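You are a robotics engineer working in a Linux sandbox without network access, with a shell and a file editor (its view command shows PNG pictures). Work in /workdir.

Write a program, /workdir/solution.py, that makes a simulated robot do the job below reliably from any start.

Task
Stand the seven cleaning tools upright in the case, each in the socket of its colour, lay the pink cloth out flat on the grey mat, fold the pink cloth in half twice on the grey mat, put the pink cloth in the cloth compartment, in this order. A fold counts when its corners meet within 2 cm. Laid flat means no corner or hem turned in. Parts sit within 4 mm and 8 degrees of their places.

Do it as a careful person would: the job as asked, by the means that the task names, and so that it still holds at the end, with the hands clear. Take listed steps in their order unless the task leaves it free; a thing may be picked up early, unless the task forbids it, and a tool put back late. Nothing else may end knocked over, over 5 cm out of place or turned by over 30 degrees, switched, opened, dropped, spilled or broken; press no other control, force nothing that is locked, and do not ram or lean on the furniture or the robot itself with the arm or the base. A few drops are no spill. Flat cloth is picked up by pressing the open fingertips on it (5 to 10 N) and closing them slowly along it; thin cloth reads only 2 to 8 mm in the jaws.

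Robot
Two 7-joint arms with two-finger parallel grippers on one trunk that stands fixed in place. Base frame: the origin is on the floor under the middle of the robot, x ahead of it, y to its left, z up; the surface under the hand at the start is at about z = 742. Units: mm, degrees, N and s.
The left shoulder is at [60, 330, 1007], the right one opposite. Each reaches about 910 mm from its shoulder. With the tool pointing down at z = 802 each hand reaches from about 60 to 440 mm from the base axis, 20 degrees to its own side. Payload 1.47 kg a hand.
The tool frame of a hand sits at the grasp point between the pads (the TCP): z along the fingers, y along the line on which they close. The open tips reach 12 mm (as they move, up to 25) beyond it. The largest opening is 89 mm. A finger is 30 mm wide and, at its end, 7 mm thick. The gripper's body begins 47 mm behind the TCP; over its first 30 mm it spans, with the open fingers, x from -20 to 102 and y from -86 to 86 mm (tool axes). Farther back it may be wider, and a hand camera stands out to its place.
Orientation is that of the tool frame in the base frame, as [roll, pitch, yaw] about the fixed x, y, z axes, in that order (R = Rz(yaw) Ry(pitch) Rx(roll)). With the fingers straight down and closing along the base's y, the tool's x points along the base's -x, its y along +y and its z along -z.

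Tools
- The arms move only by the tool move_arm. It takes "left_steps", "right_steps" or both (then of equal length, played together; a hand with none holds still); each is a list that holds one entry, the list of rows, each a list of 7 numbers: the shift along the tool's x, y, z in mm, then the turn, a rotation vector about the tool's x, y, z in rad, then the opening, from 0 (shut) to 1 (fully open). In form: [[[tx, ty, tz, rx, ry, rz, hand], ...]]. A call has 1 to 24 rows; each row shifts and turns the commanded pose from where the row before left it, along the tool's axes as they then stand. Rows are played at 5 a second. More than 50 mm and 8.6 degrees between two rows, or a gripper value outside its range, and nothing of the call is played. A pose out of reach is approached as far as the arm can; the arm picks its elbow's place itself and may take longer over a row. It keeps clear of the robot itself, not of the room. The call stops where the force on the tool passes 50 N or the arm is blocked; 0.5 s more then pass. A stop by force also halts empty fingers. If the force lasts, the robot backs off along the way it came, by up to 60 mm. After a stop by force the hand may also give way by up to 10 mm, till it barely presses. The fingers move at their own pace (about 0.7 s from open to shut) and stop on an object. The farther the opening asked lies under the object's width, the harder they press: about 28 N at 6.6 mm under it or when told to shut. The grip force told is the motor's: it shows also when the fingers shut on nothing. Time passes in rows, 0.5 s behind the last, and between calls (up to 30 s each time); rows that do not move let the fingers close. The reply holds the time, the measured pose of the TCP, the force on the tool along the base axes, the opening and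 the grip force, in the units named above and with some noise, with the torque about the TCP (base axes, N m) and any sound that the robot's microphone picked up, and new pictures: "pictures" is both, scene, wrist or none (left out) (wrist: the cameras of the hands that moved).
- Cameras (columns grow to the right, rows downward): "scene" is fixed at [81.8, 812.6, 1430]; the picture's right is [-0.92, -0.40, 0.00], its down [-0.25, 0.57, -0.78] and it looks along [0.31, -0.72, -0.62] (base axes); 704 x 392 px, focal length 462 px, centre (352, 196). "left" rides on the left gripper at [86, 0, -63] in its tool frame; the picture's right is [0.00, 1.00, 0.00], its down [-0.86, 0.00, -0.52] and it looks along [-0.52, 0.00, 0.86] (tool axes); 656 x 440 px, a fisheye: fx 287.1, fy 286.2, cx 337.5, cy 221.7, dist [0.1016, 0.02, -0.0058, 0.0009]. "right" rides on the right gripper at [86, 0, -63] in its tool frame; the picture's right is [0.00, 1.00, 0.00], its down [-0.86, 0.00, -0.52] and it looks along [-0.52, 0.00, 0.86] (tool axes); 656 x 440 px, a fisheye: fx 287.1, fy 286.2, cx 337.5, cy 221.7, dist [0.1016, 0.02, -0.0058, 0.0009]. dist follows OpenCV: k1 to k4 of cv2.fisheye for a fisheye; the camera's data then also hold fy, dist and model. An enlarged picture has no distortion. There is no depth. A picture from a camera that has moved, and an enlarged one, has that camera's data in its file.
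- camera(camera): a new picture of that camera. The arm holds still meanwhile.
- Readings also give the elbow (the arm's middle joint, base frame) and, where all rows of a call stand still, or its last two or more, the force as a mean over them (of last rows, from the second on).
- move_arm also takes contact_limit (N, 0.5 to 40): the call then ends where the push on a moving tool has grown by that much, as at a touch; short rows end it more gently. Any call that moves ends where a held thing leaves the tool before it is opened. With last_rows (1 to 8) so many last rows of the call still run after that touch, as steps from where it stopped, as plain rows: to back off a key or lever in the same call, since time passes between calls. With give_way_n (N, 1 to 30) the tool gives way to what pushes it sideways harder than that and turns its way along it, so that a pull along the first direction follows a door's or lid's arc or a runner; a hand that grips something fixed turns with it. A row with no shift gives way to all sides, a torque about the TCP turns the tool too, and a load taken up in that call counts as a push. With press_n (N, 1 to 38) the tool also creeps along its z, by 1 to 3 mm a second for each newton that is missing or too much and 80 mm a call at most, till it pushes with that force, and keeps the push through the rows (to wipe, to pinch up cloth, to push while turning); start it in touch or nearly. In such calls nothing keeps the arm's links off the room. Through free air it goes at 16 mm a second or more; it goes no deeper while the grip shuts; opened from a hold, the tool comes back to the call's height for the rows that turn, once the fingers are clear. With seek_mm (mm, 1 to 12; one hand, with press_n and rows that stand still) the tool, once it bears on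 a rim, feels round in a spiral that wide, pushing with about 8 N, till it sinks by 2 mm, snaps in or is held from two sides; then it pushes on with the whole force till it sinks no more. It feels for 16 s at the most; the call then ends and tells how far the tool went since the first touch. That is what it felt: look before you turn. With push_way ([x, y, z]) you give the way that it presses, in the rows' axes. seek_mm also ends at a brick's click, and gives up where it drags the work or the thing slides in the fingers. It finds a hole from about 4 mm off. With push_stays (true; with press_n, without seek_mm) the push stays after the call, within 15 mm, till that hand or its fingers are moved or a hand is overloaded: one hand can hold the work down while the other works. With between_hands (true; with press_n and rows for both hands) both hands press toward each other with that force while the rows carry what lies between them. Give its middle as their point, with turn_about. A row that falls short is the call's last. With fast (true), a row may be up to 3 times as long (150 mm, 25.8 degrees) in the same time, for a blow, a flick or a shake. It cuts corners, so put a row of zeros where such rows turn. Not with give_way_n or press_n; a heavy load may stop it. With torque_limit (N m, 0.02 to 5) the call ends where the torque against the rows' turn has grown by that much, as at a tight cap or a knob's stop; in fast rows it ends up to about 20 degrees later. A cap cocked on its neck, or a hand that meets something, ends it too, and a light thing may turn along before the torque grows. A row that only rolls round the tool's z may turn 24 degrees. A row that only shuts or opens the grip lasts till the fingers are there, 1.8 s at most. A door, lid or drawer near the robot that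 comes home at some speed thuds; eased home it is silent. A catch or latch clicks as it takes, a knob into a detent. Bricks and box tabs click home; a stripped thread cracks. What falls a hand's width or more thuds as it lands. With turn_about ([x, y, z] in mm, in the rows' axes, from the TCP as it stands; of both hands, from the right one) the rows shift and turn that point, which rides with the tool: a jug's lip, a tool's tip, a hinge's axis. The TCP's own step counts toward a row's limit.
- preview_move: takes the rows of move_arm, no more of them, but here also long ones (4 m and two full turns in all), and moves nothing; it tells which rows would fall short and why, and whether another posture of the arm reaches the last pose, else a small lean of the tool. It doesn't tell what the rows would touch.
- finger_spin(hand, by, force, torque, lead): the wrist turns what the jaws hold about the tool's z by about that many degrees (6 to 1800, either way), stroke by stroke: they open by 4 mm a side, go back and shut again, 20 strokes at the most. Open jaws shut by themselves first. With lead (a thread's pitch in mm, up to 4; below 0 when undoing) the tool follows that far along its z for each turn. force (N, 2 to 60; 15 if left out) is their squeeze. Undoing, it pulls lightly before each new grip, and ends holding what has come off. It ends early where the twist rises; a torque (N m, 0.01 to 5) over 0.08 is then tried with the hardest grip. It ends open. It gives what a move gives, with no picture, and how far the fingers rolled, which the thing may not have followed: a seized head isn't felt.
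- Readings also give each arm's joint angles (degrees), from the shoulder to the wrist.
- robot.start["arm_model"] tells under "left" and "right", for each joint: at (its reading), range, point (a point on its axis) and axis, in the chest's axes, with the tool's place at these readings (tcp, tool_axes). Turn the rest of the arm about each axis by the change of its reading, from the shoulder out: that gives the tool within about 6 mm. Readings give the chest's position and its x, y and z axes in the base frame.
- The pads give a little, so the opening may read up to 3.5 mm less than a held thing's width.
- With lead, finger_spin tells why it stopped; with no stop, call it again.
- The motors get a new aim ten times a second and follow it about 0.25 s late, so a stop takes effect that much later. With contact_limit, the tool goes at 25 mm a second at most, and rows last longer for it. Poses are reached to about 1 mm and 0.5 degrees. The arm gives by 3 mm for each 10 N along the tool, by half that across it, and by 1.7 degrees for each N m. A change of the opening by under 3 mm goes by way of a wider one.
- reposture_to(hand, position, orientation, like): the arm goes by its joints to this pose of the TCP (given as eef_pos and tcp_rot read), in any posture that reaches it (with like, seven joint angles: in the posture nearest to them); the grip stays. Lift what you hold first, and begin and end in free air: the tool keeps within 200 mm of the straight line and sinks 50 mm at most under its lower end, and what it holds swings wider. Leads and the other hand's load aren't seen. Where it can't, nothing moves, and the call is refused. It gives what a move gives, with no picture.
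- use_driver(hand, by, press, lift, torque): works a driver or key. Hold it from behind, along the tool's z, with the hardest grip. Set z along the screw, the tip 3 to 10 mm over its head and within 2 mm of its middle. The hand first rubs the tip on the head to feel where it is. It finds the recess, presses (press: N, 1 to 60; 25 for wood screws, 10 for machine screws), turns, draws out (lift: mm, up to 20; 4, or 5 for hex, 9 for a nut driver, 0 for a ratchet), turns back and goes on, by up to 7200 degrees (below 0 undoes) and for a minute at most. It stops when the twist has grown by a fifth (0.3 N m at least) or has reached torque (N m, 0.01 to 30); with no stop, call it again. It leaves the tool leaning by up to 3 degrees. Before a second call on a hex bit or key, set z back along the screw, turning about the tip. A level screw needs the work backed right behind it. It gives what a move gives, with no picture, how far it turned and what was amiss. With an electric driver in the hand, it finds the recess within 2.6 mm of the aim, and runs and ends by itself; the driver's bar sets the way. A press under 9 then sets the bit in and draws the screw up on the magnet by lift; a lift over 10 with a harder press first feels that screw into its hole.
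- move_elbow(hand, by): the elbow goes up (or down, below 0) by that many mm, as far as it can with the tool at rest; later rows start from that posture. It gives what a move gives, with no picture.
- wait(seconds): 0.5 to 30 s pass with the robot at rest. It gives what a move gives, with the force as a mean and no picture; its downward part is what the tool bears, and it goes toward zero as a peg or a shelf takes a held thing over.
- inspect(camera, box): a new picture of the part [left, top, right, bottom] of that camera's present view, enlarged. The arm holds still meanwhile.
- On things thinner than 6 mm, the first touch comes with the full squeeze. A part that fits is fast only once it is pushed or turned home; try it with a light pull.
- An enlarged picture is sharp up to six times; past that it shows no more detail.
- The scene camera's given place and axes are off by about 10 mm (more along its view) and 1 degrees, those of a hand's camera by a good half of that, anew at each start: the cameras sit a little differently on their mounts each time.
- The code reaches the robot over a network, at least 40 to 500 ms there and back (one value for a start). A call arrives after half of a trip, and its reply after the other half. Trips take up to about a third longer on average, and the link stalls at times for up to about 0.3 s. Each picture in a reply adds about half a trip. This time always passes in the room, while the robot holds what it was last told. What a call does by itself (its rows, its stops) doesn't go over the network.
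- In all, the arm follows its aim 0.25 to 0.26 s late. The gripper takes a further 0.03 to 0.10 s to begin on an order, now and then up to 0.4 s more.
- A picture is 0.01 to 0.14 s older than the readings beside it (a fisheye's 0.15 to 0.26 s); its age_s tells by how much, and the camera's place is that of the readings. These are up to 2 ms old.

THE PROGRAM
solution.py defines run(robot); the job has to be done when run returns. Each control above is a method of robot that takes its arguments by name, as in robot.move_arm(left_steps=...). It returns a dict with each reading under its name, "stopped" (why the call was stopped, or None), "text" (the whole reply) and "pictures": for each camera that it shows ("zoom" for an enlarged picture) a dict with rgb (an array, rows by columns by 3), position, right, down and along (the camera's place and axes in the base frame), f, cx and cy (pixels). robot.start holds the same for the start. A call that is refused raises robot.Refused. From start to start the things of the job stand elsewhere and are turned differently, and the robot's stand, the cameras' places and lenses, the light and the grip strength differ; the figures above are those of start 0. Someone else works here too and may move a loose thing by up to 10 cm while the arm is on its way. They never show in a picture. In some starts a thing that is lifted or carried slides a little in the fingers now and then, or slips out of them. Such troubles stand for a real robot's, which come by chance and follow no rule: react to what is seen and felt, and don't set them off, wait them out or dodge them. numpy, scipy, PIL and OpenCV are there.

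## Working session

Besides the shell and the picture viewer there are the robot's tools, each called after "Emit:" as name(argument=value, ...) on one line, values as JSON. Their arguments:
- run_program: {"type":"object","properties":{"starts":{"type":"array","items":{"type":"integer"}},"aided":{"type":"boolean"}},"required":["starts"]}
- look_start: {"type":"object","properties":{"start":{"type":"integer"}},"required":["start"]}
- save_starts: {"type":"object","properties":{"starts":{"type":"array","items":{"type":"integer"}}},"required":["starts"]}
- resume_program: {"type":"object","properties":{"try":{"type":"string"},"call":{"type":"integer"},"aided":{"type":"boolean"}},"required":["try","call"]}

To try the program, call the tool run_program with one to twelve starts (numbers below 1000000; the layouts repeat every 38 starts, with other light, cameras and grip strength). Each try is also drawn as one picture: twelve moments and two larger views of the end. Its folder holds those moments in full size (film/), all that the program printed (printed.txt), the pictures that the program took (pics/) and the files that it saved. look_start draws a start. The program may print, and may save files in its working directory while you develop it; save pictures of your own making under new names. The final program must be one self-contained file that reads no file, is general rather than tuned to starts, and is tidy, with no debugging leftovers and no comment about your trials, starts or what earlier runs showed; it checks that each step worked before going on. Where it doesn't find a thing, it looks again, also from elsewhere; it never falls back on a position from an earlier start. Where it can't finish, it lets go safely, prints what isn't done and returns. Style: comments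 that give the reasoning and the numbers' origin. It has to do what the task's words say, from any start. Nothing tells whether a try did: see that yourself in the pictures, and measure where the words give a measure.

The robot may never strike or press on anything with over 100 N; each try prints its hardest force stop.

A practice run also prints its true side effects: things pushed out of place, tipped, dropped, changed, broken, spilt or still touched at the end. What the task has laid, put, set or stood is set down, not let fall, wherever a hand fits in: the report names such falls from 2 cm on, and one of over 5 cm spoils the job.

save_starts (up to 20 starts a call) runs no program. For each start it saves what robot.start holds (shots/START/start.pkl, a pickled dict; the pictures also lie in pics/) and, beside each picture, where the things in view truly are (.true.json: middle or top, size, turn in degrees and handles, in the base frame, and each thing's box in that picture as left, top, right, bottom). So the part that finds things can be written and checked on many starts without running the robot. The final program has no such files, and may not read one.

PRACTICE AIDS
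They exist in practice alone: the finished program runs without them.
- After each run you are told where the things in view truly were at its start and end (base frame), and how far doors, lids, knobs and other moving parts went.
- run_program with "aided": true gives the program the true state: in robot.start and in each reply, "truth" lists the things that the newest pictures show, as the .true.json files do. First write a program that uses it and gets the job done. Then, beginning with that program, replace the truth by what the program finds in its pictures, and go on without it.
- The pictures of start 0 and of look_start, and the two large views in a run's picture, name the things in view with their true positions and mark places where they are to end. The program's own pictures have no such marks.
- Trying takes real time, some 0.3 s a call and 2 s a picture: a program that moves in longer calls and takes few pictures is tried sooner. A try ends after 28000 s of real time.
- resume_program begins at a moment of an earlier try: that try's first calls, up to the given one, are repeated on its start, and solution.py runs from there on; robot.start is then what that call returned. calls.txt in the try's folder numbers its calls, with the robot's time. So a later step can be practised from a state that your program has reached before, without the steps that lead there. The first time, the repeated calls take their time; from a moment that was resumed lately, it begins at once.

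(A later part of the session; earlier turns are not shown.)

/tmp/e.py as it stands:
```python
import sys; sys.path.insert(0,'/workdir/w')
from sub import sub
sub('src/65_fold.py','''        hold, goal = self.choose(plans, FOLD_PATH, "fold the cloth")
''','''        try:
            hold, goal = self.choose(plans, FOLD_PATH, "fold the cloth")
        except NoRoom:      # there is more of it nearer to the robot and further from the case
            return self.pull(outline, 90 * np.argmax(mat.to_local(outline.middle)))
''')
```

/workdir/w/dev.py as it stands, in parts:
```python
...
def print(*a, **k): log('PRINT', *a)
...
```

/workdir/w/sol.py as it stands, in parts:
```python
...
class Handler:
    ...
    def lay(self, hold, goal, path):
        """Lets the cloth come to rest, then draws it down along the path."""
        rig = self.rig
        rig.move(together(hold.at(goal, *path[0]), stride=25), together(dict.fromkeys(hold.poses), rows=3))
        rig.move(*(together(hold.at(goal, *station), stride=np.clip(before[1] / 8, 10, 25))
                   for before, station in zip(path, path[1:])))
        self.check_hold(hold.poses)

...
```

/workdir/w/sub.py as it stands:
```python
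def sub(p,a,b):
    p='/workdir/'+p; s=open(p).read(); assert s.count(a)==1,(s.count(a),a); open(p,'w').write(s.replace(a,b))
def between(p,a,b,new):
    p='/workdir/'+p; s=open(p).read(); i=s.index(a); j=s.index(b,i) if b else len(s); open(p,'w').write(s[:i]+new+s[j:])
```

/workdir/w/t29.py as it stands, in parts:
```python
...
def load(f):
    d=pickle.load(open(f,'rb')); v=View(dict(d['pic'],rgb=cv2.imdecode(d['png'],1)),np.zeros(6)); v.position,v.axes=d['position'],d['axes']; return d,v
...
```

```bash
cd /workdir; python3 w/se2.py 077 081 087 094 097 098 2>&1 | cut -c1-200; python3 w/fe.py 087 094 097 098 | cut -c1-190
```

```text
077_40  0.0 4.4 P  7 (-12,  0, 1) (-11, -1, 3) ( -7,  3, 4) ( -7,  4, 6) |H 21 [ -4.  -9. -21.] |S 11 (  1,  1, 2) (  5,  3, 6) (  8,  0, 8)
077_41  0.0 2.1 P 13 ( -7,  6, 1) ( -5,  4, 3) ( -5, -3, 8) (  0,  9,11) |H 22 [ -7. -21. -15.] |S 19 (-19,  2, 0) (-17, -6, 1) (-16,  9, 4)
077_43  0.0 3.3 P 11 ( -9,  1, 1) (-10,  6, 2) ( -9, -1, 9) (-11, -1,11) |H 20 [-12. -14. -20.] |S 12 ( -1,  4, 5) (  2, -4, 8) (  6, -6, 9)
077_58  0.0 3.5 P  7 ( -7,  1, 1) ( -8, -3, 6) (-11,  3, 7) ( -5,  2, 8) |H 21 [ -7. -12. -19.] |S 18 ( -2, 10, 5) ( -1, 12, 8) (  7, 14, 9)
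077_60  10. 6.6 P  8 (-12,  1, 1) (-13,  2, 2) (-12,  0, 7) (-14,  0, 9) |H 29 [ -8. -12. -27.] |S 19 (-14, 11, 2) ( -6,  1,11) ( -6, -4,12)
077_71  0.0 5.3 P 17 (-11,  3, 1) (-10, -2, 1) ( -9,  3, 3) ( -5,  7,15) |H 31 [ 19.   7. -12.] |S 15 (  7, -5,-3) (  7,-12,-2) ( 11,-11, 5)
077_74  0.0 5.1 P 16 ( -5,  0, 1) ( -4, -4, 1) ( -7,  2, 2) (  8, -1, 9) |H 23 [  6.   7. -16.] |S 11 (  2,  4, 1) (  3,  2, 2) (  9, -1, 7)
081_38  0.0 6.0 P 19 ( -8, -5, 1) ( -1, -8,11) ( -6,  3,12) ( -1, -2,19) |H 16 [-13. -13. -13.] |S 13 (  4,  3, 5) (  4,  1, 9) (  9, -1,10)
081_42  0.0 6.2 P 12 ( -8,  2, 1) (-10,  0, 3) ( -3, -4, 4) ( -8, -3,12) |H 30 [-15. -15. -30.] |S 18 (-10,  0, 5) (-10, -9, 4) ( -9,-13, 9)
081_44  0.0 4.7 P 15 ( -3, -4, 1) ( -5, 10, 1) ( -3, -4, 8) ( -6, -1,12) |H243 [-219. -224. -239.] |S 76 (-44, 62, 0) (-47, 42, 0) (-49, 44, 4)
081_46  0.0 3.6 P 11 (-10,  3, 1) (-11,  5, 5) ( -1,  1, 8) ( -7,  2, 9) |H 18 [ -9. -11. -18.] |S 19 (  2, 12, 6) ( 16,  8, 7) ( 13,  1, 8)
081_51  0.0 3.0 P 21 ( -8,  5, 1) (  7,-10, 2) ( -4, -4, 3) ( -1,  8, 9) |H 28 [ 12.  -6. -16.] |S 12 ( 10,  1,-1) (  3, -1, 2) (  5,  3,10)
081_55  0.0 4.1 P 24 ( -7, -5, 1) (  5, 14,12) ( -4,  1,13) ( -4,  1,16) |H 13 [ 6. -3.  0.] |S 17 (  7,  7, 1) (  0, -6, 1) ( -3, -8, 2)
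081_60  10. 5.5 P 16 ( -6,  4, 1) (-10,  7, 7) ( -7,  1,15) ( -9,  5,17) |H198 [-190. -195. -196.] |S 53 (-18, 51, 0) (-14, 40, 4) (-15, 33, 4)
081_73  0.0 5.2 P 14 ( -8,  1, 1) ( -7, -1, 3) ( -2,  2, 3) ( -3, 10,11) |H 19 [-19. -11. -10.] |S 16 ( 10, -5,10) (  6, -4, 7) ( 11, 10, 7)
087_45  3.0 4.4 P 12 (-19,  1, 1) (-23,  6, 1) (-23, -5, 7) (-18,  5,12) |H 40 [-12. -21. -40.] |S 23 ( -4,  6, 1) (  5,-11, 1) ( 10, -7,14)
087_66  3.0 5.8 P 11 (-26,  2, 1) (-26,  2, 3) (-24,  1,10) (-23, -3,11) |H 11 [ -7. -11.  -9.] |S 21 (  6, -8, 5) (  8, -8,11) ( 10,-18, 8)
087_67  3.0 5.7 P 11 (-26,  1, 1) (-19,  2, 9) (-19,  6, 9) (-22,  1, 9) |H 32 [-31. -25. -20.] |S 14 ( 11,  1, 9) (  9,  6, 9) (  1,  3, 7)
087_68  3.0 7.0 P 18 (-26,  4, 1) (-22,  6, 3) (-21,  4, 6) (-19,  2,18) |H 19 [-18. -13. -18.] |S 14 ( -2, 12, 4) (  1,  5, 5) (  1, -2, 8)
087_69  3.0 6.1 P 13 (-21,  2, 1) (-23,  5, 2) (-22,  5, 4) (-24,  2,14) |H 19 [-12. -12. -15.] |S 18 (  2, 18, 3) (  4, 13, 3) (  2,  6, 9)
087_72  3.0 6.4 P 10 (-28,  1, 1) (-27,  3, 3) (-25,  4, 6) (-27,  3,11) |H 32 [-22. -29. -31.] |S 36 (  2,  0, 5) ( 13,  5, 8) ( 31,-16,12)
087_88  3.0 4.6 P 18 (-16, 14, 1) (-14, 16, 3) (-19,  7,11) (-18,  1,15) |H 27 [-12. -24. -27.] |S 22 ( -6,  7, 0) ( -6,-11, 3) ( -7,-14, 5)
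087_91  3.0 5.0 P 18 (-29, -2, 1) (-28, -2, 3) (-23,  2,11) (-14, -1,12) |H 19 [-16. -19. -13.] |S 17 (  2, -4,10) ( 12, -6,12) ( 12, -5,11)
087_94  2.9 7.1 P 12 (-26, -1, 1) (-26,  2,10) (-23, -2,12) (-23, -1,13) |H 18 [ -1.  -6. -15.] |S 18 (  9,  9, 0) (  5,  2, 6) (  8,-10, 2)
094_152 3.0 2.9 P 22 (  1, -8, 1) ( -8,  1, 2) (  0, -9,10) ( -6,  7,16) |H233 [-226. -213. -228.] |S 38 (-38, -4, 7) (-22, -9, 2) (-36,  6, 4)
094_153 2.9 3.9 P  9 ( -8, -6, 1) ( -6, -2, 2) (-10,  1, 3) (-10,  3, 3) |H 17 [-14. -17. -12.] |S 11 ( -7,  5, 6) (  1, -4, 6) (  0,  0, 6)
094_155 3.0 6.8 P  6 (-15, -2, 1) (-14, -1, 3) (-12,  1, 6) (-11, -2, 6) |H 25 [ -6. -25. -13.] |S 14 (  0,  2, 1) (  7,  3,12) (  4, -3, 7)
094_157 3.0 4.6 P  7 (-12,  5, 1) (-11,  6, 3) (-10,  1, 5) (-10,  1, 7) |H 26 [ -5. -14. -24.] |S 10 (  3,  6, 1) (  1,  8, 3) (  2,  7, 8)
094_160 3.0 4.9 P  8 (-13,  0, 1) (-12,  2, 5) (-11,  3, 6) ( -9,  6, 6) |H 18 [-18. -17. -13.] |S 11 (  2,  1, 9) (  4, -7, 6) (  6,  3,10)
094_163 3.0 5.3 P 21 ( -8, -2, 1) (-10,  2, 1) ( -6, -2, 7) ( -3, -7,19) |H255 [-224. -228. -249.] |S100 (-54, 81, 0) (-56, 83, 1) (-57, 82,13)
094_165 3.0 5.0 P 10 (-12,  2, 1) (-12, -1, 2) (-14,  1, 2) (-12,  3,11) |H 17 [ -4.  -6. -17.] |S 69 (-30, 46,-1) (-31, 62,-1) (-32, 57, 2)
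094_171 3.0 3.6 P 11 (-11,  9, 1) (-15,  1, 4) (-10,  2, 5) ( -8,  0, 7) |H 24 [-20. -19. -23.] |S 31 ( 13, 26,12) ( 12,  4, 9) ( 16,  0,11)
094_178 3.0 8.6 P 13 (-12,  6, 1) (-11,  7, 9) (-10, -2,11) ( -7,  0,12) |H238 [-215. -220. -227.] |S116 (-73, 91,-5) (-78, 77, 1) (-76, 70, 0)
094_183 3.0 2.4 P 21 (-10, -6, 6) ( -2, 13,10) ( -2, 12,11) (  5,  2,14) |H251 [ -3. 244. 245.] |S160 ( -4,  4,-1) ( 96, 47,-5) (151, 45, 3)
094_188 3.0 3.5 P  7 (-11,  1, 1) (-12,  3, 2) ( -9,  0, 6) (-14,  1, 7) |H230 [-213. -215. -229.] |S 64 (-20, 61, 0) (-20, 46, 0) (-19, 40, 2)
097_154 0.0 3.7 P  9 (-10,  0, 1) ( -9, -2, 3) ( -6,  4, 8) ( -7,  1,10) |H 25 [ -5. -17. -22.] |S 12 (  0,  6, 0) (  3,  1, 6) (  3, -4, 7)
097_156 0.0 6.1 P  6 ( -9,  0, 2) ( -7,  5, 4) ( -9, -1, 6) (-10,  2, 8) |H 30 [-17. -25. -30.] |S 15 (  5, -1, 9) (  3, -5,10) (  5, -5,14)
097_158 0.0 3.3 P 12 ( -9, -3, 1) (-10, -4, 3) ( -5,  7, 5) ( -8,  5,10) |H 26 [ -8. -14. -25.] |S 17 (  2, -5, 1) (  8,  2, 4) (  9, -1,15)
097_158 0.0 3.1 P 29 (-16,  8, 1) (-13, -4, 9) ( -9,  0,17) ( -9,  2,29) |H 26 [ -8. -14. -25.] |S 17 (  2, -5, 1) (  8,  2, 4) (  9, -1,15)
097_161 0.0 4.7 P 14 ( -4,  2, 1) ( -4,  9, 1) ( -7,  0, 8) (-11,  1,11) |H240 [-204. -211. -235.] |S 54 ( -7, 38, 0) (-12, 45, 3) (-10, 50,19)
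097_170 0.0 5.6 P  7 (-10, -1, 1) (-11, -2, 5) (-12,  3, 6) ( -8, -1, 8) |H 32 [-14. -18. -32.] |S 14 ( -3,  3, 6) (  3,  4, 8) (  7,  5,12)
097_172 0.0 2.2 P 24 ( -2, 11, 1) (  5, -1, 9) (  0,-11,11) ( -4, 13,11) |H 17 [-14.   1.  -7.] |S 18 (  7, -2, 4) ( -1, -4, 5) (  1, 13,-1)
097_175 0.0 5.9 P 12 ( -8, -7, 1) (-10,  5, 1) (-11,  0, 2) ( -5, -7, 3) |H 24 [-18. -22. -17.] |S 16 (  3, -3, 2) (  5, -7, 3) (  9,-13, 0)
097_180 0.0 3.6 P 11 ( -6,  0, 1) ( -5, -4, 1) ( -8,  7, 2) ( -1,  7, 4) |H 11 [-4.  7.  6.] |S  8 (  0, -2, 1) (  1,  6, 0) (  3,  6, 1)
097_184 0.0 5.6 P  6 ( -6, -5, 1) ( -7, -3, 2) ( -4,  0, 4) ( -8, -1, 5) |H 21 [  1.  -6. -20.] |S 14 (  2,  3, 4) (  6,  0, 9) (  8, -4,12)
/workdir/runs/097_start186 TypeError("'NoneType' object is not subscriptable")
/workdir/runs/097_start186 TypeError("'NoneType' object is not subscriptable")
098_238 0.0 6.0 P 12 (-11,  3, 1) (-14,  5, 2) (-13, -2, 6) ( -7,  9, 7) |H 36 [ -7. -13. -36.] |S 18 (-13, -9, 0) ( -9,-12, 1) (  0,  0, 9)
098_242 0.0 4.5 P 11 (-17, -1, 1) (-15, -1, 3) (-13,  0, 6) (-12, -4,11) |H 20 [-12.  -9. -19.] |S 30 (-16, 19, 0) (-14, 23, 2) (-14, 27, 5)
098_245 0.0 3.4 P 17 (-12,  1, 1) ( -3,  0,10) ( -8, -3,11) ( -7, 10,15) |H 27 [-11. -20. -19.] |S 16 (  7, -8, 8) ( 13, -5,10) ( 10, -8, 8)
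098_249 0.0 5.1 P 29 ( -9,  4, 1) (-11,  6, 2) ( -4,  5, 9) (  4,-10,21) |H 51 [-16. -10. -28.] |S 44 ( -1,  8, 9) (  8,  1, 9) ( 34,-16,22)
098_250 0.0 5.0 P 19 ( -9,  7, 1) ( -9,  7, 3) (-11,  1, 7) ( -6,  0,19) |H 25 [ -3. -10. -25.] |S 22 ( -2,  5, 1) (  0, -1,11) (  5, -9,18)
098_255 0.0 5.2 P 10 (-11, -9, 1) ( -8,  1, 3) ( -8, -8, 3) ( -6, -5, 4) |H 32 [-11. -12. -32.] |S 21 (  5,  8, 6) (  3,  5, 3) ( 19, -8, 6)
098_261 0.0 4.8 P 17 ( -9,  3, 1) ( -7, -2, 1) ( -6, 15, 1) ( -9,  9, 3) |H 18 [-1. 16.  0.] |S 13 (  2, -4, 0) (  2,  8, 0) (  1,  9, 4)
098_263 0.0 5.8 P 11 (-14, -2, 1) (-12, -4, 3) (-11,  2, 7) ( -9,  6, 8) |H 27 [  4.  -7. -23.] |S 14 (  4, -3, 2) (  9, -4, 8) ( 10, -4,10)

087_45 [11,11] g3.0 g2.8 o11 o13 F1:13 [-2,-5,0][-10,3,9] s[129,141,270,277] m8 F2:12 [[1,7,0],[-7,0,6],[4,2,11]] s[127,131,141,146] m10
087_64 [12,12] g3.2 g3.1 o8 o11 F1:10 [0,-5,5][10,-4,1] s[126,126,271,286] m8 s[96,129,143,169] m31
087_66 [12,12] g3.3 g3.7 o4 o6 F1:9 [1,0,1][3,-5,8] s[125,127,274,276] m7 F2:11 [[0,0,2],[1,-2,9],[-2,-5,10]] s[128,128,139,140] m3
087_67 [11,11] g2.1 g3.4 o11 o11 F1:11 [1,-5,10][4,1,2] s[124,143,272,277] m8 F2:11 [[5,-4,8],[8,-2,8],[2,-3,8]] s[138,140,140,143] m2
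087_68 [12,12] g3.0 g3.8 o16 o21 F1:22 [5,-2,8][5,-4,22] s[125,127,275,278] m4 F2:18 [[4,-2,2],[3,-4,5],[3,-6,17]] s[120,139,140,140] m3
087_69 [11,11] g2.4 g2.4 o25 o27 F1:26 [0,1,10][6,3,26] s[140,140,276,280] m3 F2:13 [[1,4,1],[2,3,3],[-2,2,13]] s[140,142,142,144] m4
087_72 [12,12] g3.3 g3.2 o6 o7 F1:9 [3,-1,2][5,0,8] s[125,126,274,278] m8 F2:10 [[2,0,2],[4,-1,5],[2,0,10]] s[124,129,136,141] m2
087_75 [12,12] g2.3 g2.6 o12 o14 F1:15 [-2,5,0][5,-1,15] s[138,140,271,282] m5 F2:21 [[6,20,0],[8,10,4],[4,4,14]] s[137,140,142,160] m6
087_88 [12,12] g3.1 g2.3 o5 o4 F1:4 [3,1,3][1,0,3] s[121,144,266,270] m10 F2:18 [[2,0,2],[-7,-3,10],[-10,-8,14]] s[137,139,140,141] m4
087_91 [12,11] g2.9 g3.5 o9 o11 F1:11 [1,0,2][4,10,5] s[123,127,273,277] m6 F2:18 [[0,-1,2],[7,-2,10],[10,-11,11]] s[126,128,138,140] m2
087_94 [12,12] g2.8 g4.5 o9 o8 F1:8 [2,1,8][-2,2,3] s[125,126,273,282] m5 F2:12 [[2,1,9],[1,-3,11],[2,-3,12]] s[125,127,139,141] m2
094_152 [12,12] g3.3 g3.1 o24 o19 F1:21 [-2,10,2][-3,18,12] s[126,135,278,280] m14 F2:22 [[1,13,1],[-1,0,9],[7,15,15]] s[136,137,143,145] m7
094_153 [12,12] g3.2 g2.9 o8 o16 F1:20 [4,1,1][8,1,19] s[125,126,276,276] m5 F2:9 [[4,1,1],[4,6,2],[6,7,2]] s[124,129,142,143] m3
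094_155 [12,12] g3.1 g3.0 o3 o5 F1:6 [1,-1,2][3,4,4] s[127,128,274,275] m9 F2:6 [[1,0,2],[4,0,5],[2,-3,5]] s[124,130,138,140] m2
094_157 [12,12] g3.2 g3.9 o5 o7 F1:6 [2,-1,2][2,2,6] s[126,126,273,279] m6 F2:7 [[2,0,2],[-1,-4,4],[-2,-4,6]] s[128,129,138,141] m4
094_160 [12,12] g3.2 g3.6 o8 o11 F1:15 [3,0,4][8,1,13] s[125,126,276,277] m5 F2:8 [[2,0,4],[4,0,5],[7,0,5]] s[126,128,139,141] m2
094_163 [11,12] g3.5 g2.8 o7 o13 F1:13 [1,1,1][1,-5,13] s[124,126,269,277] m7 F2:21 [[2,4,0],[1,-2,6],[-1,-8,18]] s[128,130,138,144] m5
094_165 [12,12] g3.1 g3.2 o10 o11 F1:11 [1,0,1][-2,1,11] s[126,128,276,281] m4 s[126,128,276,281] m4 F2:10 [[-2,-2,1],[-2,1,1],[1,1,10]] s[128,128,142,142] m3
094_168 [11,11] g3.4 g2.2 o43 o44 F1:43 [-3,8,10][39,7,17] s[125,162,258,283] m7
094_171 [12,12] g3.1 g3.1 o8 o8 F1:8 [-6,-4,4][1,-2,2] s[125,132,276,277] m5 F2:11 [[-8,-2,3],[-5,-5,4],[-5,-8,6]] s[129,133,139,140] m3
094_178 [11,11] g3.9 g3.2 o7 o8 F1:7 [2,0,7][-4,3,2] s[125,128,271,280] m7 F2:13 [[2,0,8],[-4,-7,10],[-1,-8,11]] s[128,132,139,142] m4
094_183 [12,12] g8.9 g3.4 o21 o19 F1:19 [17,9,3][3,-10,3] s[125,145,273,277] m7 F2:21 [[19,8,4],[18,7,5],[16,-5,8]] s[135,141,143,143] m7
094_188 [12,12] g3.3 g2.7 o8 o11 F1:8 [0,2,1][5,3,6] s[124,136,274,274] m6 F2:7 [[0,2,1],[0,-2,5],[-3,2,6]] s[128,128,142,143] m10
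097_154 [11,11] g3.1 g2.9 o4 o5 F1:5 [0,-2,2][4,1,3] s[124,128,275,279] m7 F2:9 [[0,-2,2],[6,-1,7],[3,-2,9]] s[127,128,138,142] m2
097_156 [12,12] g3.2 g3.2 o11 o12 F1:12 [-1,-1,5][6,5,10] s[125,127,277,277] m4 F2:6 [[5,2,2],[-1,0,4],[1,2,6]] s[123,130,138,140] m2
097_158 [12,12] g3.1 g3.3 o5 o7 F1:8 [-2,-2,1][2,3,8] s[123,128,270,280] m5 F2:12 [[-1,1,2],[10,4,4],[7,5,9]] s[126,132,139,142] m5
097_161 [11,11] g3.1 g7.3 o9 o10 F1:10 [-4,-5,0][5,5,8] s[125,139,274,274] m9 F2:14 [[4,5,0],[-4,1,7],[-6,4,10]] s[136,141,141,142] m6
097_170 [11,11] g2.6 g2.6 o31 o32 F1:32 [-29,-14,2][-5,6,9] s[134,153,274,278] m8
097_170 [12,12] g3.3 g3.4 o6 o6 F1:5 [-3,-2,4][-2,-1,2] s[124,126,275,279] m2 F2:7 [[-1,0,4],[1,4,5],[1,-2,7]] s[125,128,139,143] m2
097_172 [12,12] g10.7 g3.1 o22 o22 F1:22 [-14,-15,8][-5,7,5] s[125,144,278,283] m11 F2:24 [[-4,-13,8],[-14,-16,10],[1,3,10]] s[137,138,140,147] m12
097_175 [12,12] g3.1 g4.0 o12 o12 F1:12 [-10,-7,0][4,12,2] s[125,126,279,279] m9 F2:12 [[8,9,0],[3,7,1],[2,-2,2]] s[125,133,137,144] m4
097_180 [12,12] g4.1 g4.5 o5 o6 F1:9 [2,-4,2][0,-6,7] s[125,126,276,278] m7 F2:17 [[3,16,0],[8,14,6],[7,8,12]] s[127,128,139,154] m4
097_180 [11,11] g4.5 g2.8 o7 o6 F1:6 [-4,5,0][-5,2,1] s[121,139,272,280] m4 F2:11 [[-2,-4,0],[4,6,1],[8,1,3]] s[137,139,140,140] m7
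097_184 [12,12] g3.1 g3.4 o8 o9 F1:9 [1,1,1][4,4,8] s[125,125,272,279] m6 F2:6 [[1,2,1],[5,2,3],[2,4,4]] s[125,128,139,142] m2
097_186 [11,11] g3.2 g10.5 o18 o18 F1:18 [-6,-10,0][-12,9,11] s[126,143,275,275] m8 F2:18 [[6,10,0],[-9,0,1],[6,10,3]] s[135,136,138,145] m11
098_238 [12,12] g2.8 g2.9 o11 o10 F1:13 [-3,-4,0][-8,7,8] s[128,138,264,279] m10 F2:12 [[0,4,1],[-5,-1,5],[7,1,6]] s[130,136,140,145] m8
098_242 [12,12] g4.0 g3.1 o3 o6 F1:7 [2,-1,2][3,-3,6] s[124,125,273,274] m9 F2:11 [[2,-1,2],[3,-2,5],[1,-5,10]] s[125,128,139,140] m3
098_245 [12,12] g2.2 g3.3 o14 o14 F1:14 [4,-11,9][-9,2,4] s[121,126,272,285] m6 F2:17 [[5,-8,9],[0,-6,10],[10,1,14]] s[123,124,138,145] m4
098_249 [11,11] g3.2 g3.1 o8 o13 F1:15 [1,3,3][3,-11,10] s[125,128,275,276] m10 F2:29 [[0,3,1],[4,-3,8],[-2,-19,20]] s[127,138,141,143] m5
098_250 [12,12] g3.1 g2.3 o4 o11 F1:13 [1,0,4][0,-5,12] s[123,134,270,275] m5 F2:19 [[0,0,2],[-5,-3,6],[-3,-7,18]] s[130,134,142,145] m6
098_252 [12,12] g2.5 g3.2 o49 o49 F1:49 [-43,-24,0][-5,6,29] s[124,161,266,272] m14
098_253 [11,11] g2.3 g3.0 o19 o25 F1:25 [-4,-10,0][-24,4,9] s[126,139,274,279] m6 F2:40 [[5,22,0],[10,16,3],[36,18,7]] s[139,141,141,150] m12
098_255 [12,12] g2.4 g2.4 o3 o3 F1:3 [3,-1,2][2,-2,1] s[138,139,270,276] m5 F2:10 [[9,4,2],[2,-2,2],[6,-1,3]] s[136,139,141,144] m6
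098_261 [12,12] g2.9 g6.8 F1:0 
098_261 [12,12] g2.8 g2.9 o7 o8 F1:8 [-6,-1,2][4,-1,7] s[122,143,276,279] m4 F2:17 [[-2,-5,0],[11,6,0],[4,4,2]] s[128,140,140,144] m7
098_263 [12,12] g3.1 g3.6 o5 o5 F1:6 [2,-1,2][0,4,5] s[126,126,274,275] m8 F2:11 [[0,-3,2],[5,0,6],[9,1,7]] s[123,141,142,143] m4
098_282 [11,20] g3.3 g3.1 o33 o38 F1:40 [-15,19,4][-3,13,38] s[128,145,273,274] m14
```

```bash
cd /workdir; python3 w/t29.py 'folded\? 2' 094 097 098 2>&1 | tail -3; python3 -c "
import cv2; print(cv2.imread('/workdir/w/a.png').shape)"
```

```text
(1100, 1760, 3)
```

View /workdir/w/a.png

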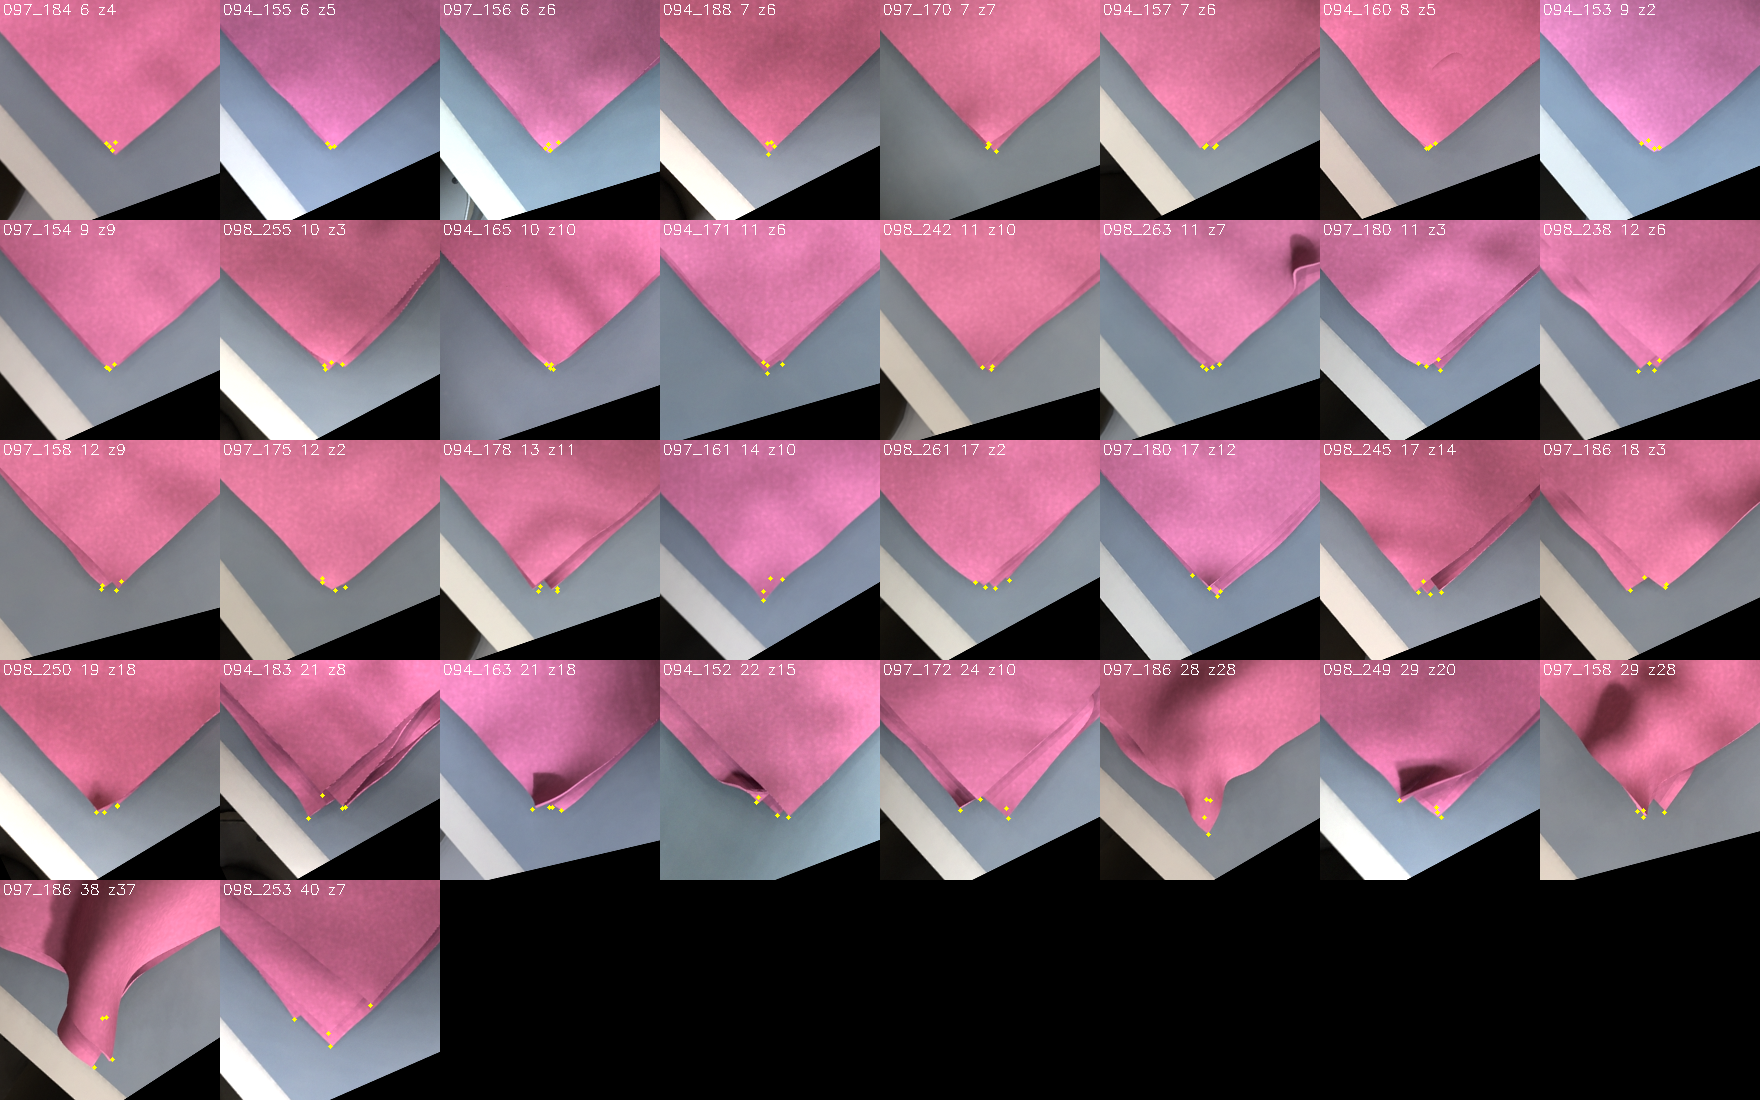

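```bash
cd /workdir; ls shots | head -50 | tr '\n' ' '; python3 - <<'E'
import json,glob,numpy as np
np.set_printoptions(precision=0,suppress=True)
f=glob.glob('shots/0/pics/*scene*.true.json')[0]
T=json.load(open(f)); print(type(T)); 
L=T if isinstance(T,list) else T.get('things',T)
for t in L: print(str(t)[:260])
E
sed -n 1,60p src/10_base.py; grep -n "def hand_points" -A22 src/35_site.py
```

```text
0 1 10 11 12 13 14 15 16 17 18 19 2 20 21 22 23 24 25 26 27 28 29 3 30 31 32 33 34 35 36 37 4 5 6 7 8 9 <class 'dict'>
{'name': 'black kit case', 'centre': [540.0, 179.0, 755.0], 'size': [298.0, 188.0, 30.0], 'yaw': 2.0, 'tilt': 0, 'foot_top_z': [740.0, 770.0], 'box': [185, 178, 343, 271]}
{'name': 'blue screen spray', 'centre': [298.0, 127.0, 788.0], 'size': [32.0, 32.0, 97.0], 'yaw': -58.0, 'tilt': 0, 'foot_top_z': [740.0, 837.0], 'box': [368, 205, 384, 245]}
{'name': 'red air duster', 'centre': [310.0, 374.0, 792.0], 'size': [34.0, 34.0, 105.0], 'yaw': -61.0, 'tilt': 0, 'foot_top_z': [740.0, 845.0], 'box': [311, 284, 331, 332]}
{'name': 'purple dropper bottle', 'centre': [314.0, 265.0, 779.0], 'size': [26.0, 26.0, 79.0], 'yaw': 150.0, 'tilt': 0, 'foot_top_z': [740.0, 819.0], 'box': [337, 253, 351, 287]}
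{'name': 'yellow keyboard brush', 'centre': [262.0, 317.0, 783.0], 'size': [20.0, 20.0, 86.0], 'yaw': -74.0, 'tilt': 0, 'foot_top_z': [740.0, 826.0], 'box': [353, 276, 364, 314]}
{'name': 'green gel pot', 'centre': [362.0, 463.0, 768.0], 'size': [37.0, 37.0, 56.0], 'yaw': -102.0, 'tilt': 0, 'foot_top_z': [740.0, 796.0], 'box': [258, 326, 283, 364]}
{'name': 'orange swab tube', 'centre': [295.0, 69.0, 782.0], 'size': [25.0, 25.0, 84.0], 'yaw': -18.0, 'tilt': 0, 'foot_top_z': [740.0, 824.0], 'box': [381, 192, 393, 227]}
{'name': 'teal lens pen', 'centre': [287.0, 18.0, 780.0], 'size': [20.0, 20.0, 76.0], 'yaw': -5.0, 'tilt': 0, 'foot_top_z': [742.0, 818.0], 'box': [391, 183, 402, 213]}
{'name': 'pink cloth', 'centre': [400.0, -199.0, 762.0], 'corners': [[326.0, -169.0, 743.0], [397.0, -284.0, 743.0], [508.0, -201.0, 761.0], [362.0, -123.0, 761.0]], 'top_z': 804.0, 'own_corners': [[334.0, -134.0, 757.0], [370.0, -204.0, 743.0], [356.0, -232.0
{'name': 'grey mat', 'top': [410.0, -155.0, 742.0], 'size': [360.0, 380.0], 'yaw': -90.0}
{'name': 'cloth compartment', 'top': [595.0, 181.0, 746.0], 'size': [180.0, 180.0], 'yaw': 2.0}
"""Packs the cleaning kit: seven tools into their sockets, then the cloth, spread and folded.

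Everything is found with the two hand cameras, which are first calibrated on the case's
coloured rings. Every step is a loop of look, act, look again, so a thing that was moved or
that slipped is simply found anew. Lengths are in mm and angles in degrees, in the base frame.
"""
import itertools
from contextlib import suppress
from dataclasses import dataclass, replace
from functools import cached_property, lru_cache

import cv2
import numpy as np
from scipy.ndimage import gaussian_filter1d, map_coordinates, maximum_filter1d
from scipy.optimize import least_squares
from scipy.spatial import cKDTree
from scipy.spatial.transform import Rotation

# ------------------------------------------------------------------------------------------
# The workplace and the things (sizes as measured; their places are always looked for)
# ------------------------------------------------------------------------------------------
TABLE_Z = 740.0
MAT_Z = 742.0
MAT_SIZE = np.array([380.0, 360.0])
TABLE_FROM_MAT = np.array([[-210.0, -192.0], [320.0, 650.0]])     # its corners; a wall is behind
CASE_SIZE = np.array([298.0, 188.0])
CASE_TOP = 770.0
CASE_FLOOR = 746.0
COMPARTMENT_AT = np.array([55.0, 0.0])     # in the case's axes, x along its length
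COMPARTMENT_SIZE = 180.0
RING_WIDTH = 4.0
SOCKET_PLAY = 1.0                   # a socket's radius exceeds its tool's by this much
CLOTH_SIZE = 275.0                  # as it lies; it stretches to 280
HALF = CLOTH_SIZE / 2
CLOTH_HUE = 335.0
UP = np.array([0.0, 0.0, 1.0])


@dataclass(frozen=True)
class Kind:
    """A cleaning tool: a coloured cylinder with a neutral top, and the socket it belongs in."""
    name: str
    hue: float          # of body and ring, in white light
    socket: tuple       # in the case's axes
    radius: float
    rims: tuple         # (radius, height) of each edge round it, from the top of the body up

    @property
    def body(self):
        return self.rims[0][1]

    @property
    def height(self):
        return self.rims[-1][1]

    @property
    def shoulder(self):
        """The height up to which it has its full width."""
        return max(height for radius, height in self.rims if radius >= self.radius)

15:def hand_points(hand, gap):
16-    """Points on the outside of the hand, in the tool's axes, from boxes round its parts."""
17-    pad, end, knuckle = gap / 2, finger_reach(gap), 52 + 0.38 * gap
18-    finger = [(-15, 15, pad, pad + 7, end - 15, end), (-15, 15, pad, pad + 13, end - 52, end - 15),
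19-              (-9, 9, pad, pad + 23, end - 52, end - 28), (-10, 10, pad, (pad + 23 + knuckle) / 2, end - 60, end - 45),
20-              (-10, 10, pad, knuckle, end - 85, end - 58)]
21-    boxes = [(box, 5) for box in finger] + [((a, b, -d, -c, e, f), 5) for a, b, c, d, e, f in finger]
22-    x, y, z = hand.camera_at
23-    boxes += [((-27, 27, -52, 52, -90, -47), 9), ((-56, 45, -50, 50, -290, -75), 20),
24-              ((x - 14, x + 28, y - 15, y + 15, z - 34, z + 10), 9), ((30, x, -6, 6, -115, z - 15), 12)]
25-    points = []
26-    for box, pitch in boxes:
27-        low, high = np.array(box[::2], float), np.array(box[1::2], float)
28-        lines = [np.linspace(a, b, int((b - a) / pitch) + 2) for a, b in zip(low, high)]
29-        solid = np.stack(np.meshgrid(*lines), axis=-1).reshape(-1, 3)
30-        points.append(solid[np.any((solid == low) | (solid == high), axis=1)])
31-    return np.concatenate(points)
32-
33-
34-class Site:
35-    """The latest knowledge of the table."""
36-
37-    def __init__(self, rig):
```

```bash
cd /workdir; sed -n '/^class Site/,$p' src/35_site.py | head -230
```

```text
class Site:
    """The latest knowledge of the table."""

    def __init__(self, rig):
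        self.rig = rig
        self.case = self.mat = None
        self.tools = {}

    def socket(self, kind):
        """The tool as it is to stand."""
        return Tool(kind, at_height(self.case.to_base(kind.socket), CASE_FLOOR), UP)

    def packed(self, kind):
        tool = self.tools.get(kind)
        return tool is not None and tool.upright and length(tool.foot - self.socket(kind).foot) < 4

    def on_table(self, points, margin=0.0):
        local = self.mat.to_local(points)
        return np.all((local > TABLE_FROM_MAT[0] + margin) & (local < TABLE_FROM_MAT[1] - margin), axis=-1)

    def ground(self, points):
        """The height of what a thing would rest on at these places."""
        def within(local, size):
            return np.all(np.abs(local) < size / 2, axis=-1)

        in_case = self.case.to_local(points)
        return np.select([within(in_case - COMPARTMENT_AT, COMPARTMENT_SIZE), within(in_case, CASE_SIZE),
                          within(self.mat.to_local(points), MAT_SIZE)], [CASE_FLOOR, CASE_TOP, MAT_Z], TABLE_Z)

    def case_distance(self, points):
        local = self.case.to_local(points)
        hollow = np.abs(local - COMPARTMENT_AT).max(axis=1) - COMPARTMENT_SIZE / 2
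        solid = outside(*(np.abs(local) - CASE_SIZE / 2).T, points[:, 2] - CASE_TOP)
        return np.maximum(solid, np.minimum(-hollow, points[:, 2] - CASE_FLOOR))

    def fixed_clearance(self, points):
        """The least distance of these points from the table, the wall and the case."""
        wall = TABLE_FROM_MAT[1, 0] - self.mat.to_local(points)[:, 0].max()
        return min(points[:, 2].min() - TABLE_Z, wall, self.case_distance(points).min())

    def tool_clearance(self, points, ignore=None):
        return min((tool.distance(points).min() for tool in self.tools.values() if tool.kind is not ignore),
                   default=np.inf)

    def clearance(self, points):
        return min(self.fixed_clearance(points), self.tool_clearance(points))

    def travel(self, hand, goal, gap=None, load=()):
        """Up, across and down, high enough to pass everything by 15 mm, also with the points
        of a load. The way across curves round the shoulder, where the arm can't go."""
        start = hand.pose
        points = np.concatenate([hand_points(hand, max(hand.gap, gap or 0)), start.to_local(np.reshape(load, (-1, 3)))])
        for height in min(start.tcp[2], goal.tcp[2]) + np.arange(0, 190, 10):
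            ends = [[hand.heading(pose.tcp), length((pose.tcp - hand.shoulder)[:2]), max(pose.tcp[2], height),
                     wrap(pose.yaw, hand.heading(pose.tcp)), *pose.lean] for pose in (start, goal)]
            path = [hand.raised(Pose(at_height(hand.shoulder[:2] + radius * toward(heading), z), yaw, np.array(lean)), 0)
                    for heading, radius, z, yaw, *lean in np.linspace(*ends, 31)]
            if all(self.clearance(pose.to_base(points)) > 15 for pose in path):
                break
        self.rig.move(hand.to(path[0], stride=25))
        self.rig.move(*(hand.to(pose, gap) for pose in path[10::10]), hand.to(goal, stride=30))

    def look_down(self, hand, place, distance=400, slant=0):
        self.rig.move(hand.to(hand.view_pose(at_height(place, TABLE_Z), distance, slant), OPEN))
        self.rig.settle()
        return hand.look()

    def search(self, hand, spot, name):
        """Looks at the table from one place after another on this hand's side."""
        for x, y in ((540, 220), (680, 300), (440, 150), (600, 60), (600, 450)):
            view = self.look_down(hand, (x, 80 + y * hand.side))
            found = spot(view)
            if found:
                return found
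        raise Setback(f"the {name} was not found")

    def balance_white(self, hand):
        """The table round the case is neutral, so its colour is that of the light and camera."""
        view = hand.look()
        points = at_height(self.case.middle + 230 * toward(np.arange(0, 360, 2)), TABLE_Z)
        colours = np.stack([view.sample(channel, points) for channel in cv2.split(view.picture["rgb"])], axis=1)
        colours = colours[view.shows(points) & (colours.max(axis=1) < 250)].astype(float)
        if len(colours) > 10:
            light = colours[colours.min(axis=1) >= np.median(colours.min(axis=1))]
            hand.white = np.clip(np.median(light / light.mean(axis=1, keepdims=True), axis=0), 0.85, 1.15)

    def calibrate(self, hand, views, doubt):
        """The given camera poses are off by more than the sockets' play. Seen from several
        sides and distances, the rings fix both the camera's true mount and the case."""
        sightings = []
        for distance, slant, twist in views:
            field = socket_field(self.case)
            self.rig.move(hand.to(hand.view_pose(field.mean(axis=0), distance, slant, twist, above=8)))
            self.rig.settle()
            if not sightings:
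                self.balance_white(hand)
            view = hand.look_closely(field)
            rings = ring_middles(view, self.case)
            if len(rings) >= 3:
                sightings.append((view.picture, list(rings), view.project(at_height(list(rings.values()), CASE_TOP))))
        if len(sightings) < len(views) - 1:
            raise Setback("the rings were not seen well enough to calibrate")
        mount, case, errors = fit_mount(sightings, self.case, doubt)
        if errors.max() > 2:
            raise Setback("the views of the rings disagree")
        hand.mount = mount
        return case

    def survey(self):
        """Finds case and mat, and calibrates both cameras."""
        rig, left, right = self.rig, self.rig.left, self.rig.right
        rig.rest(right)
        rig.rest(left)
        self.case = self.search(left, spot_case, "case")
        self.case = self.calibrate(left, ((380, 0, 0), (280, 0, 90), (220, -20, 0), (280, 0, -90), (330, 20, -20)), 30)
        rig.rest(left)
        self.calibrate(right, ((440, 15, 0), (400, 15, 70), (340, 0, 0), (400, 15, -70)), 1)
        self.mat = self.search(right, spot_mat, "mat")
        rig.rest(right)
        return True

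    def follow_case(self, view):
        """Updates the case from the rings in a picture; tells whether they were about there."""
        rings = ring_middles(view, self.case)
        while rings:
            local, seen = np.array([kind.socket for kind in rings], float), np.array(list(rings.values()))
            # One or two rings can only confirm the case's place and trim it a little.
            shift = np.clip((seen - self.case.to_base(local)).mean(axis=0), -3, 3)
            case = fit_frame(local, seen) if len(rings) > 2 else Frame(self.case.middle + shift, self.case.turn)
            errors = length(case.to_base(local) - seen)
            if errors.max() < 0.8:
                packed = [kind for kind in KINDS if self.packed(kind)]
                self.case = case
                self.tools.update({kind: self.socket(kind) for kind in packed})
                return True
            del rings[list(rings)[np.argmax(errors)]]
        return False

    def check_case(self, hand):
        """Looks closely at the rings, and for the whole case anew if they aren't there."""
        for slant in (0, 0, 12):
            field = socket_field(self.case)
            self.rig.move(hand.to(hand.view_pose(field.mean(axis=0), 380, slant, above=8)))
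            self.rig.settle()
            if self.follow_case(hand.look_closely(field)):
                return
            self.case = self.search(hand, spot_case, "case")
        raise Setback("the rings on the case were not seen clearly")

    def spot_tool(self, kind, views, least=0.35):
        """The tool as it best explains these pictures: packed, standing or lying. Or None."""
        matches = [colour_match(view.rgb, kind) for view in views]

        def best_two(scores):
            """A true place looks right from two sides, even if it is hidden from others."""
            return np.tensordot([0.4, 0.6], np.sort(scores, axis=0)[-2:], 1)

        def rated(foot, axis, lowest=0.0):
            foot, axis = (array.reshape(-1, 3) for array in np.broadcast_arrays(foot, axis))
            if not len(foot):
                return 0, None
            scores = best_two([Tool(kind, foot, axis).likeness(*seen, lowest) for seen in zip(views, matches)])
            return scores.max(), Tool(kind, foot[np.argmax(scores)], axis[np.argmax(scores)])

        def coloured(points):
            return points[best_two([view.sample(match, points) for view, match in zip(views, matches)]) > 0.5]

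        places = level_grid(self.mat.to_base(TABLE_FROM_MAT.mean(axis=0)), 480, 0, 3.0).reshape(-1, 3)
        places = places[self.on_table(places, -30)]
        places[:, 2] = self.ground(places)
        level = at_height(toward(np.arange(0, 360, 12)), 0)
        low = 0.35 * kind.body      # under the label's white letters
        packed = rated(self.socket(kind).foot + level_grid(np.zeros(2), 2, 0, 2.0), UP, CASE_TOP - CASE_FLOOR)
        standing = rated(coloured(places + low * UP) - low * UP, UP)
        lying = rated(coloured(places + kind.radius * UP)[:, None] - low * level, level)
        # The more freedom a guess has, the better it has to fit.
        score, tool = max(packed, standing, (lying[0] - 0.1, lying[1]), key=lambda entry: entry[0])
        offset = length((tool.at(low) - self.socket(kind).foot)[:2])
        # Little shows of a packed tool, and it may pass for a loose one near its socket. So one
        # that has been felt to go in counts as packed unless it is plainly seen elsewhere.
        if self.packed(kind) and (score < 0.6 or offset < 50):
            return self.socket(kind)
        if offset < 25:     # the ring of an empty socket has the same colour, and scores up to 0.62
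            return self.socket(kind) if score > 0.65 else None
        return tool if score > least else None

    def find_tools(self):
        """Looks the table over until all the tools are found. Packed ones hide each other, so
        where there is doubt it looks at the sockets from close by, and then everywhere else."""
        hand, views = self.rig.left, []
        self.rig.rest(self.rig.right)
        self.rig.rest(hand)
        self.check_case(hand)
        for places, distance in ((self.mat.to_base([(-20, 580), (-90, 430), (-20, 280), (-90, 130)]), 400),
                                 (self.case.to_base([(-120, -70), (-120, 70)]), 290),
                                 (self.mat.to_base([(60, -40), (160, 250), (160, 500)]), 400)):
            views += [self.look_down(hand, place, distance, slant=-12) for place in places]
            found = {kind: self.spot_tool(kind, views) for kind in KINDS}
            self.tools = {kind: tool for kind, tool in found.items() if tool}
            if all(tool and tool.foot[2] < CASE_TOP for tool in found.values()):
                return

    def right_way_round(self, tool):
        """Only the edges of its neutral top tell which way a fallen tool points. A shadow or
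        a highlight may blur them in one view, so three are taken."""
        hand, guesses, contrasts = self.rig.left, [tool, tool.reversed], np.zeros(2)
        self.rig.rest(self.rig.right)
        for slant, aside in ((25, 0), (0, 20), (0, -20)):
            self.rig.move(hand.to(hand.view_pose(tool.at(tool.kind.body / 2), 290, slant, aside=aside), OPEN))
            self.rig.settle()
            view = hand.look_closely(tool.hull(45))
            fits = [refit_tool(view, guess) or guess for guess in guesses]
            contrasts += [fit.contrast for fit in fits]
            log('way', contrasts * 100, terr(tool))
        return fits[np.argmax(contrasts)]

    def check_neighbours(self, view, tool):
        """Makes sure that no other tool has been put near this one since the table was seen."""
        for kind, known in self.tools.items():
            if kind is not tool.kind and not self.packed(kind) and length(known.foot - tool.foot) < 220:
                seen = self.spot_tool(kind, [view, view], 0.7)
                if seen and seen.upright and length(seen.foot - known.foot) > 20 and refit_tool(view, seen):
                    raise Setback(f"the {kind.name} has been moved")
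```

```bash
cd /workdir; python3 - <<'E'
import json,glob,numpy as np,pickle
np.set_printoptions(precision=0,suppress=True)
R=[]
for s in range(38):
    T=json.load(open(glob.glob(f'shots/{s}/pics/*scene*.true.json')[0])); L={t['name']:t for t in T.get('things',T)}
    c=np.array(L['cloth compartment']['top'][:2]); m=np.array(L['grey mat']['top'][:2]); k=np.array(L['black kit case']['centre'][:2])
    d=c-[60,-330]; turn=np.degrees(np.arctan2(*(c-k)[::-1]))
    R.append((round(np.hypot(*d)),s,c,m,round(turn),round(np.degrees(np.arctan2(d[1],d[0]))),round(np.hypot(*(c-[60,330])))))
for r in sorted(R,key=lambda r:r[0]): print(*r)
pickle.dump(R,open('w/lay.pkl','wb'))
E
cat w/cfgs.py w/res.py w/e.py | cut -c1-220
```

```text
CFGS={605:([[-7.07, -4.42, -9.7, -0.27, 0.46, -0.1], [-1.23, -2.15, -1.1, -0.12, 0.36, 0.23]], [560.0, -155.0], [618.0, 244.0, -94.0]),
741:([[-0.43, -1.73, 4.53, -0.34, -0.32, 0.14], [1.87, 3.43, -2.78, -0.24, -0.18, 0.1]], [510.0, -155.0], [621.0, 272.0, -159.0]),
608:([[3.16, 4.57, -6.27, -0.17, -0.27, -0.03], [1.0, -3.99, -2.93, -0.59, 0.04, 0.47]], [510.0, -155.0], [567.0, 186.0, 16.0]),
733:([[-8.91, -2.18, -4.4, 0.67, 0.11, -0.07], [0.86, -0.39, 10.5, -0.03, 0.18, -0.58]], [510.0, -155.0], [613.0, 196.0, -111.0])}
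def cfg(robot): return CFGS[min(CFGS,key=lambda t:abs(t-robot.start['time_s']))]
_ORDER=[None]
def layers(site,name,goal):
    site.rig.robot.camera(camera='scene'); C=ctruth()
    if _ORDER[0] is None: _ORDER[0]=np.argsort(C[:,2])
    C=C[_ORDER[0]]; log('ST',name,max(cspread()[0]),np.c_[goal.to_local(C),C[:,2]-site.ground(C[:1])[0]].round().astype(int).tolist(),TRUTH['pink cloth']['top_z']-746)
def resumed(robot, mounts, mat, case):
    rig=Rig(Spy(robot)); site=Site(rig)
    for h,m in zip(rig.hands,mounts): h.mount=np.array(m)
    site.mat=Frame(np.array(mat,float),0); site.case=Frame(np.array(case[:2],float),case[2]); site.tools={k:site.socket(k) for k in KINDS}
    rig.robot.camera(camera='scene'); site.tools.update({k:Tool(k,at_height(TRUTH[k.name]['centre'],TRUTH[k.name]['foot_top_z'][0]),UP) for k in KINDS if k.name in TRUTH})
    return site
def run(robot):
    site=resumed(robot,*cfg(robot)); f=Folder(site); f.trails=[180,90]; f.gathers=[(66,3),(66,13),(70,16),(76,19)]
    for _ in range(4):
        try:
            if f.step() or len(f.trails)<2: break
        except Setback as e: print(e); f.let_go()
        except Exception: log(traceback.format_exc()); break
LIMIT=0Traceback (most recent call last):
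  File "<stdin>", line 6, in <module>
KeyError: 'grey mat'
```

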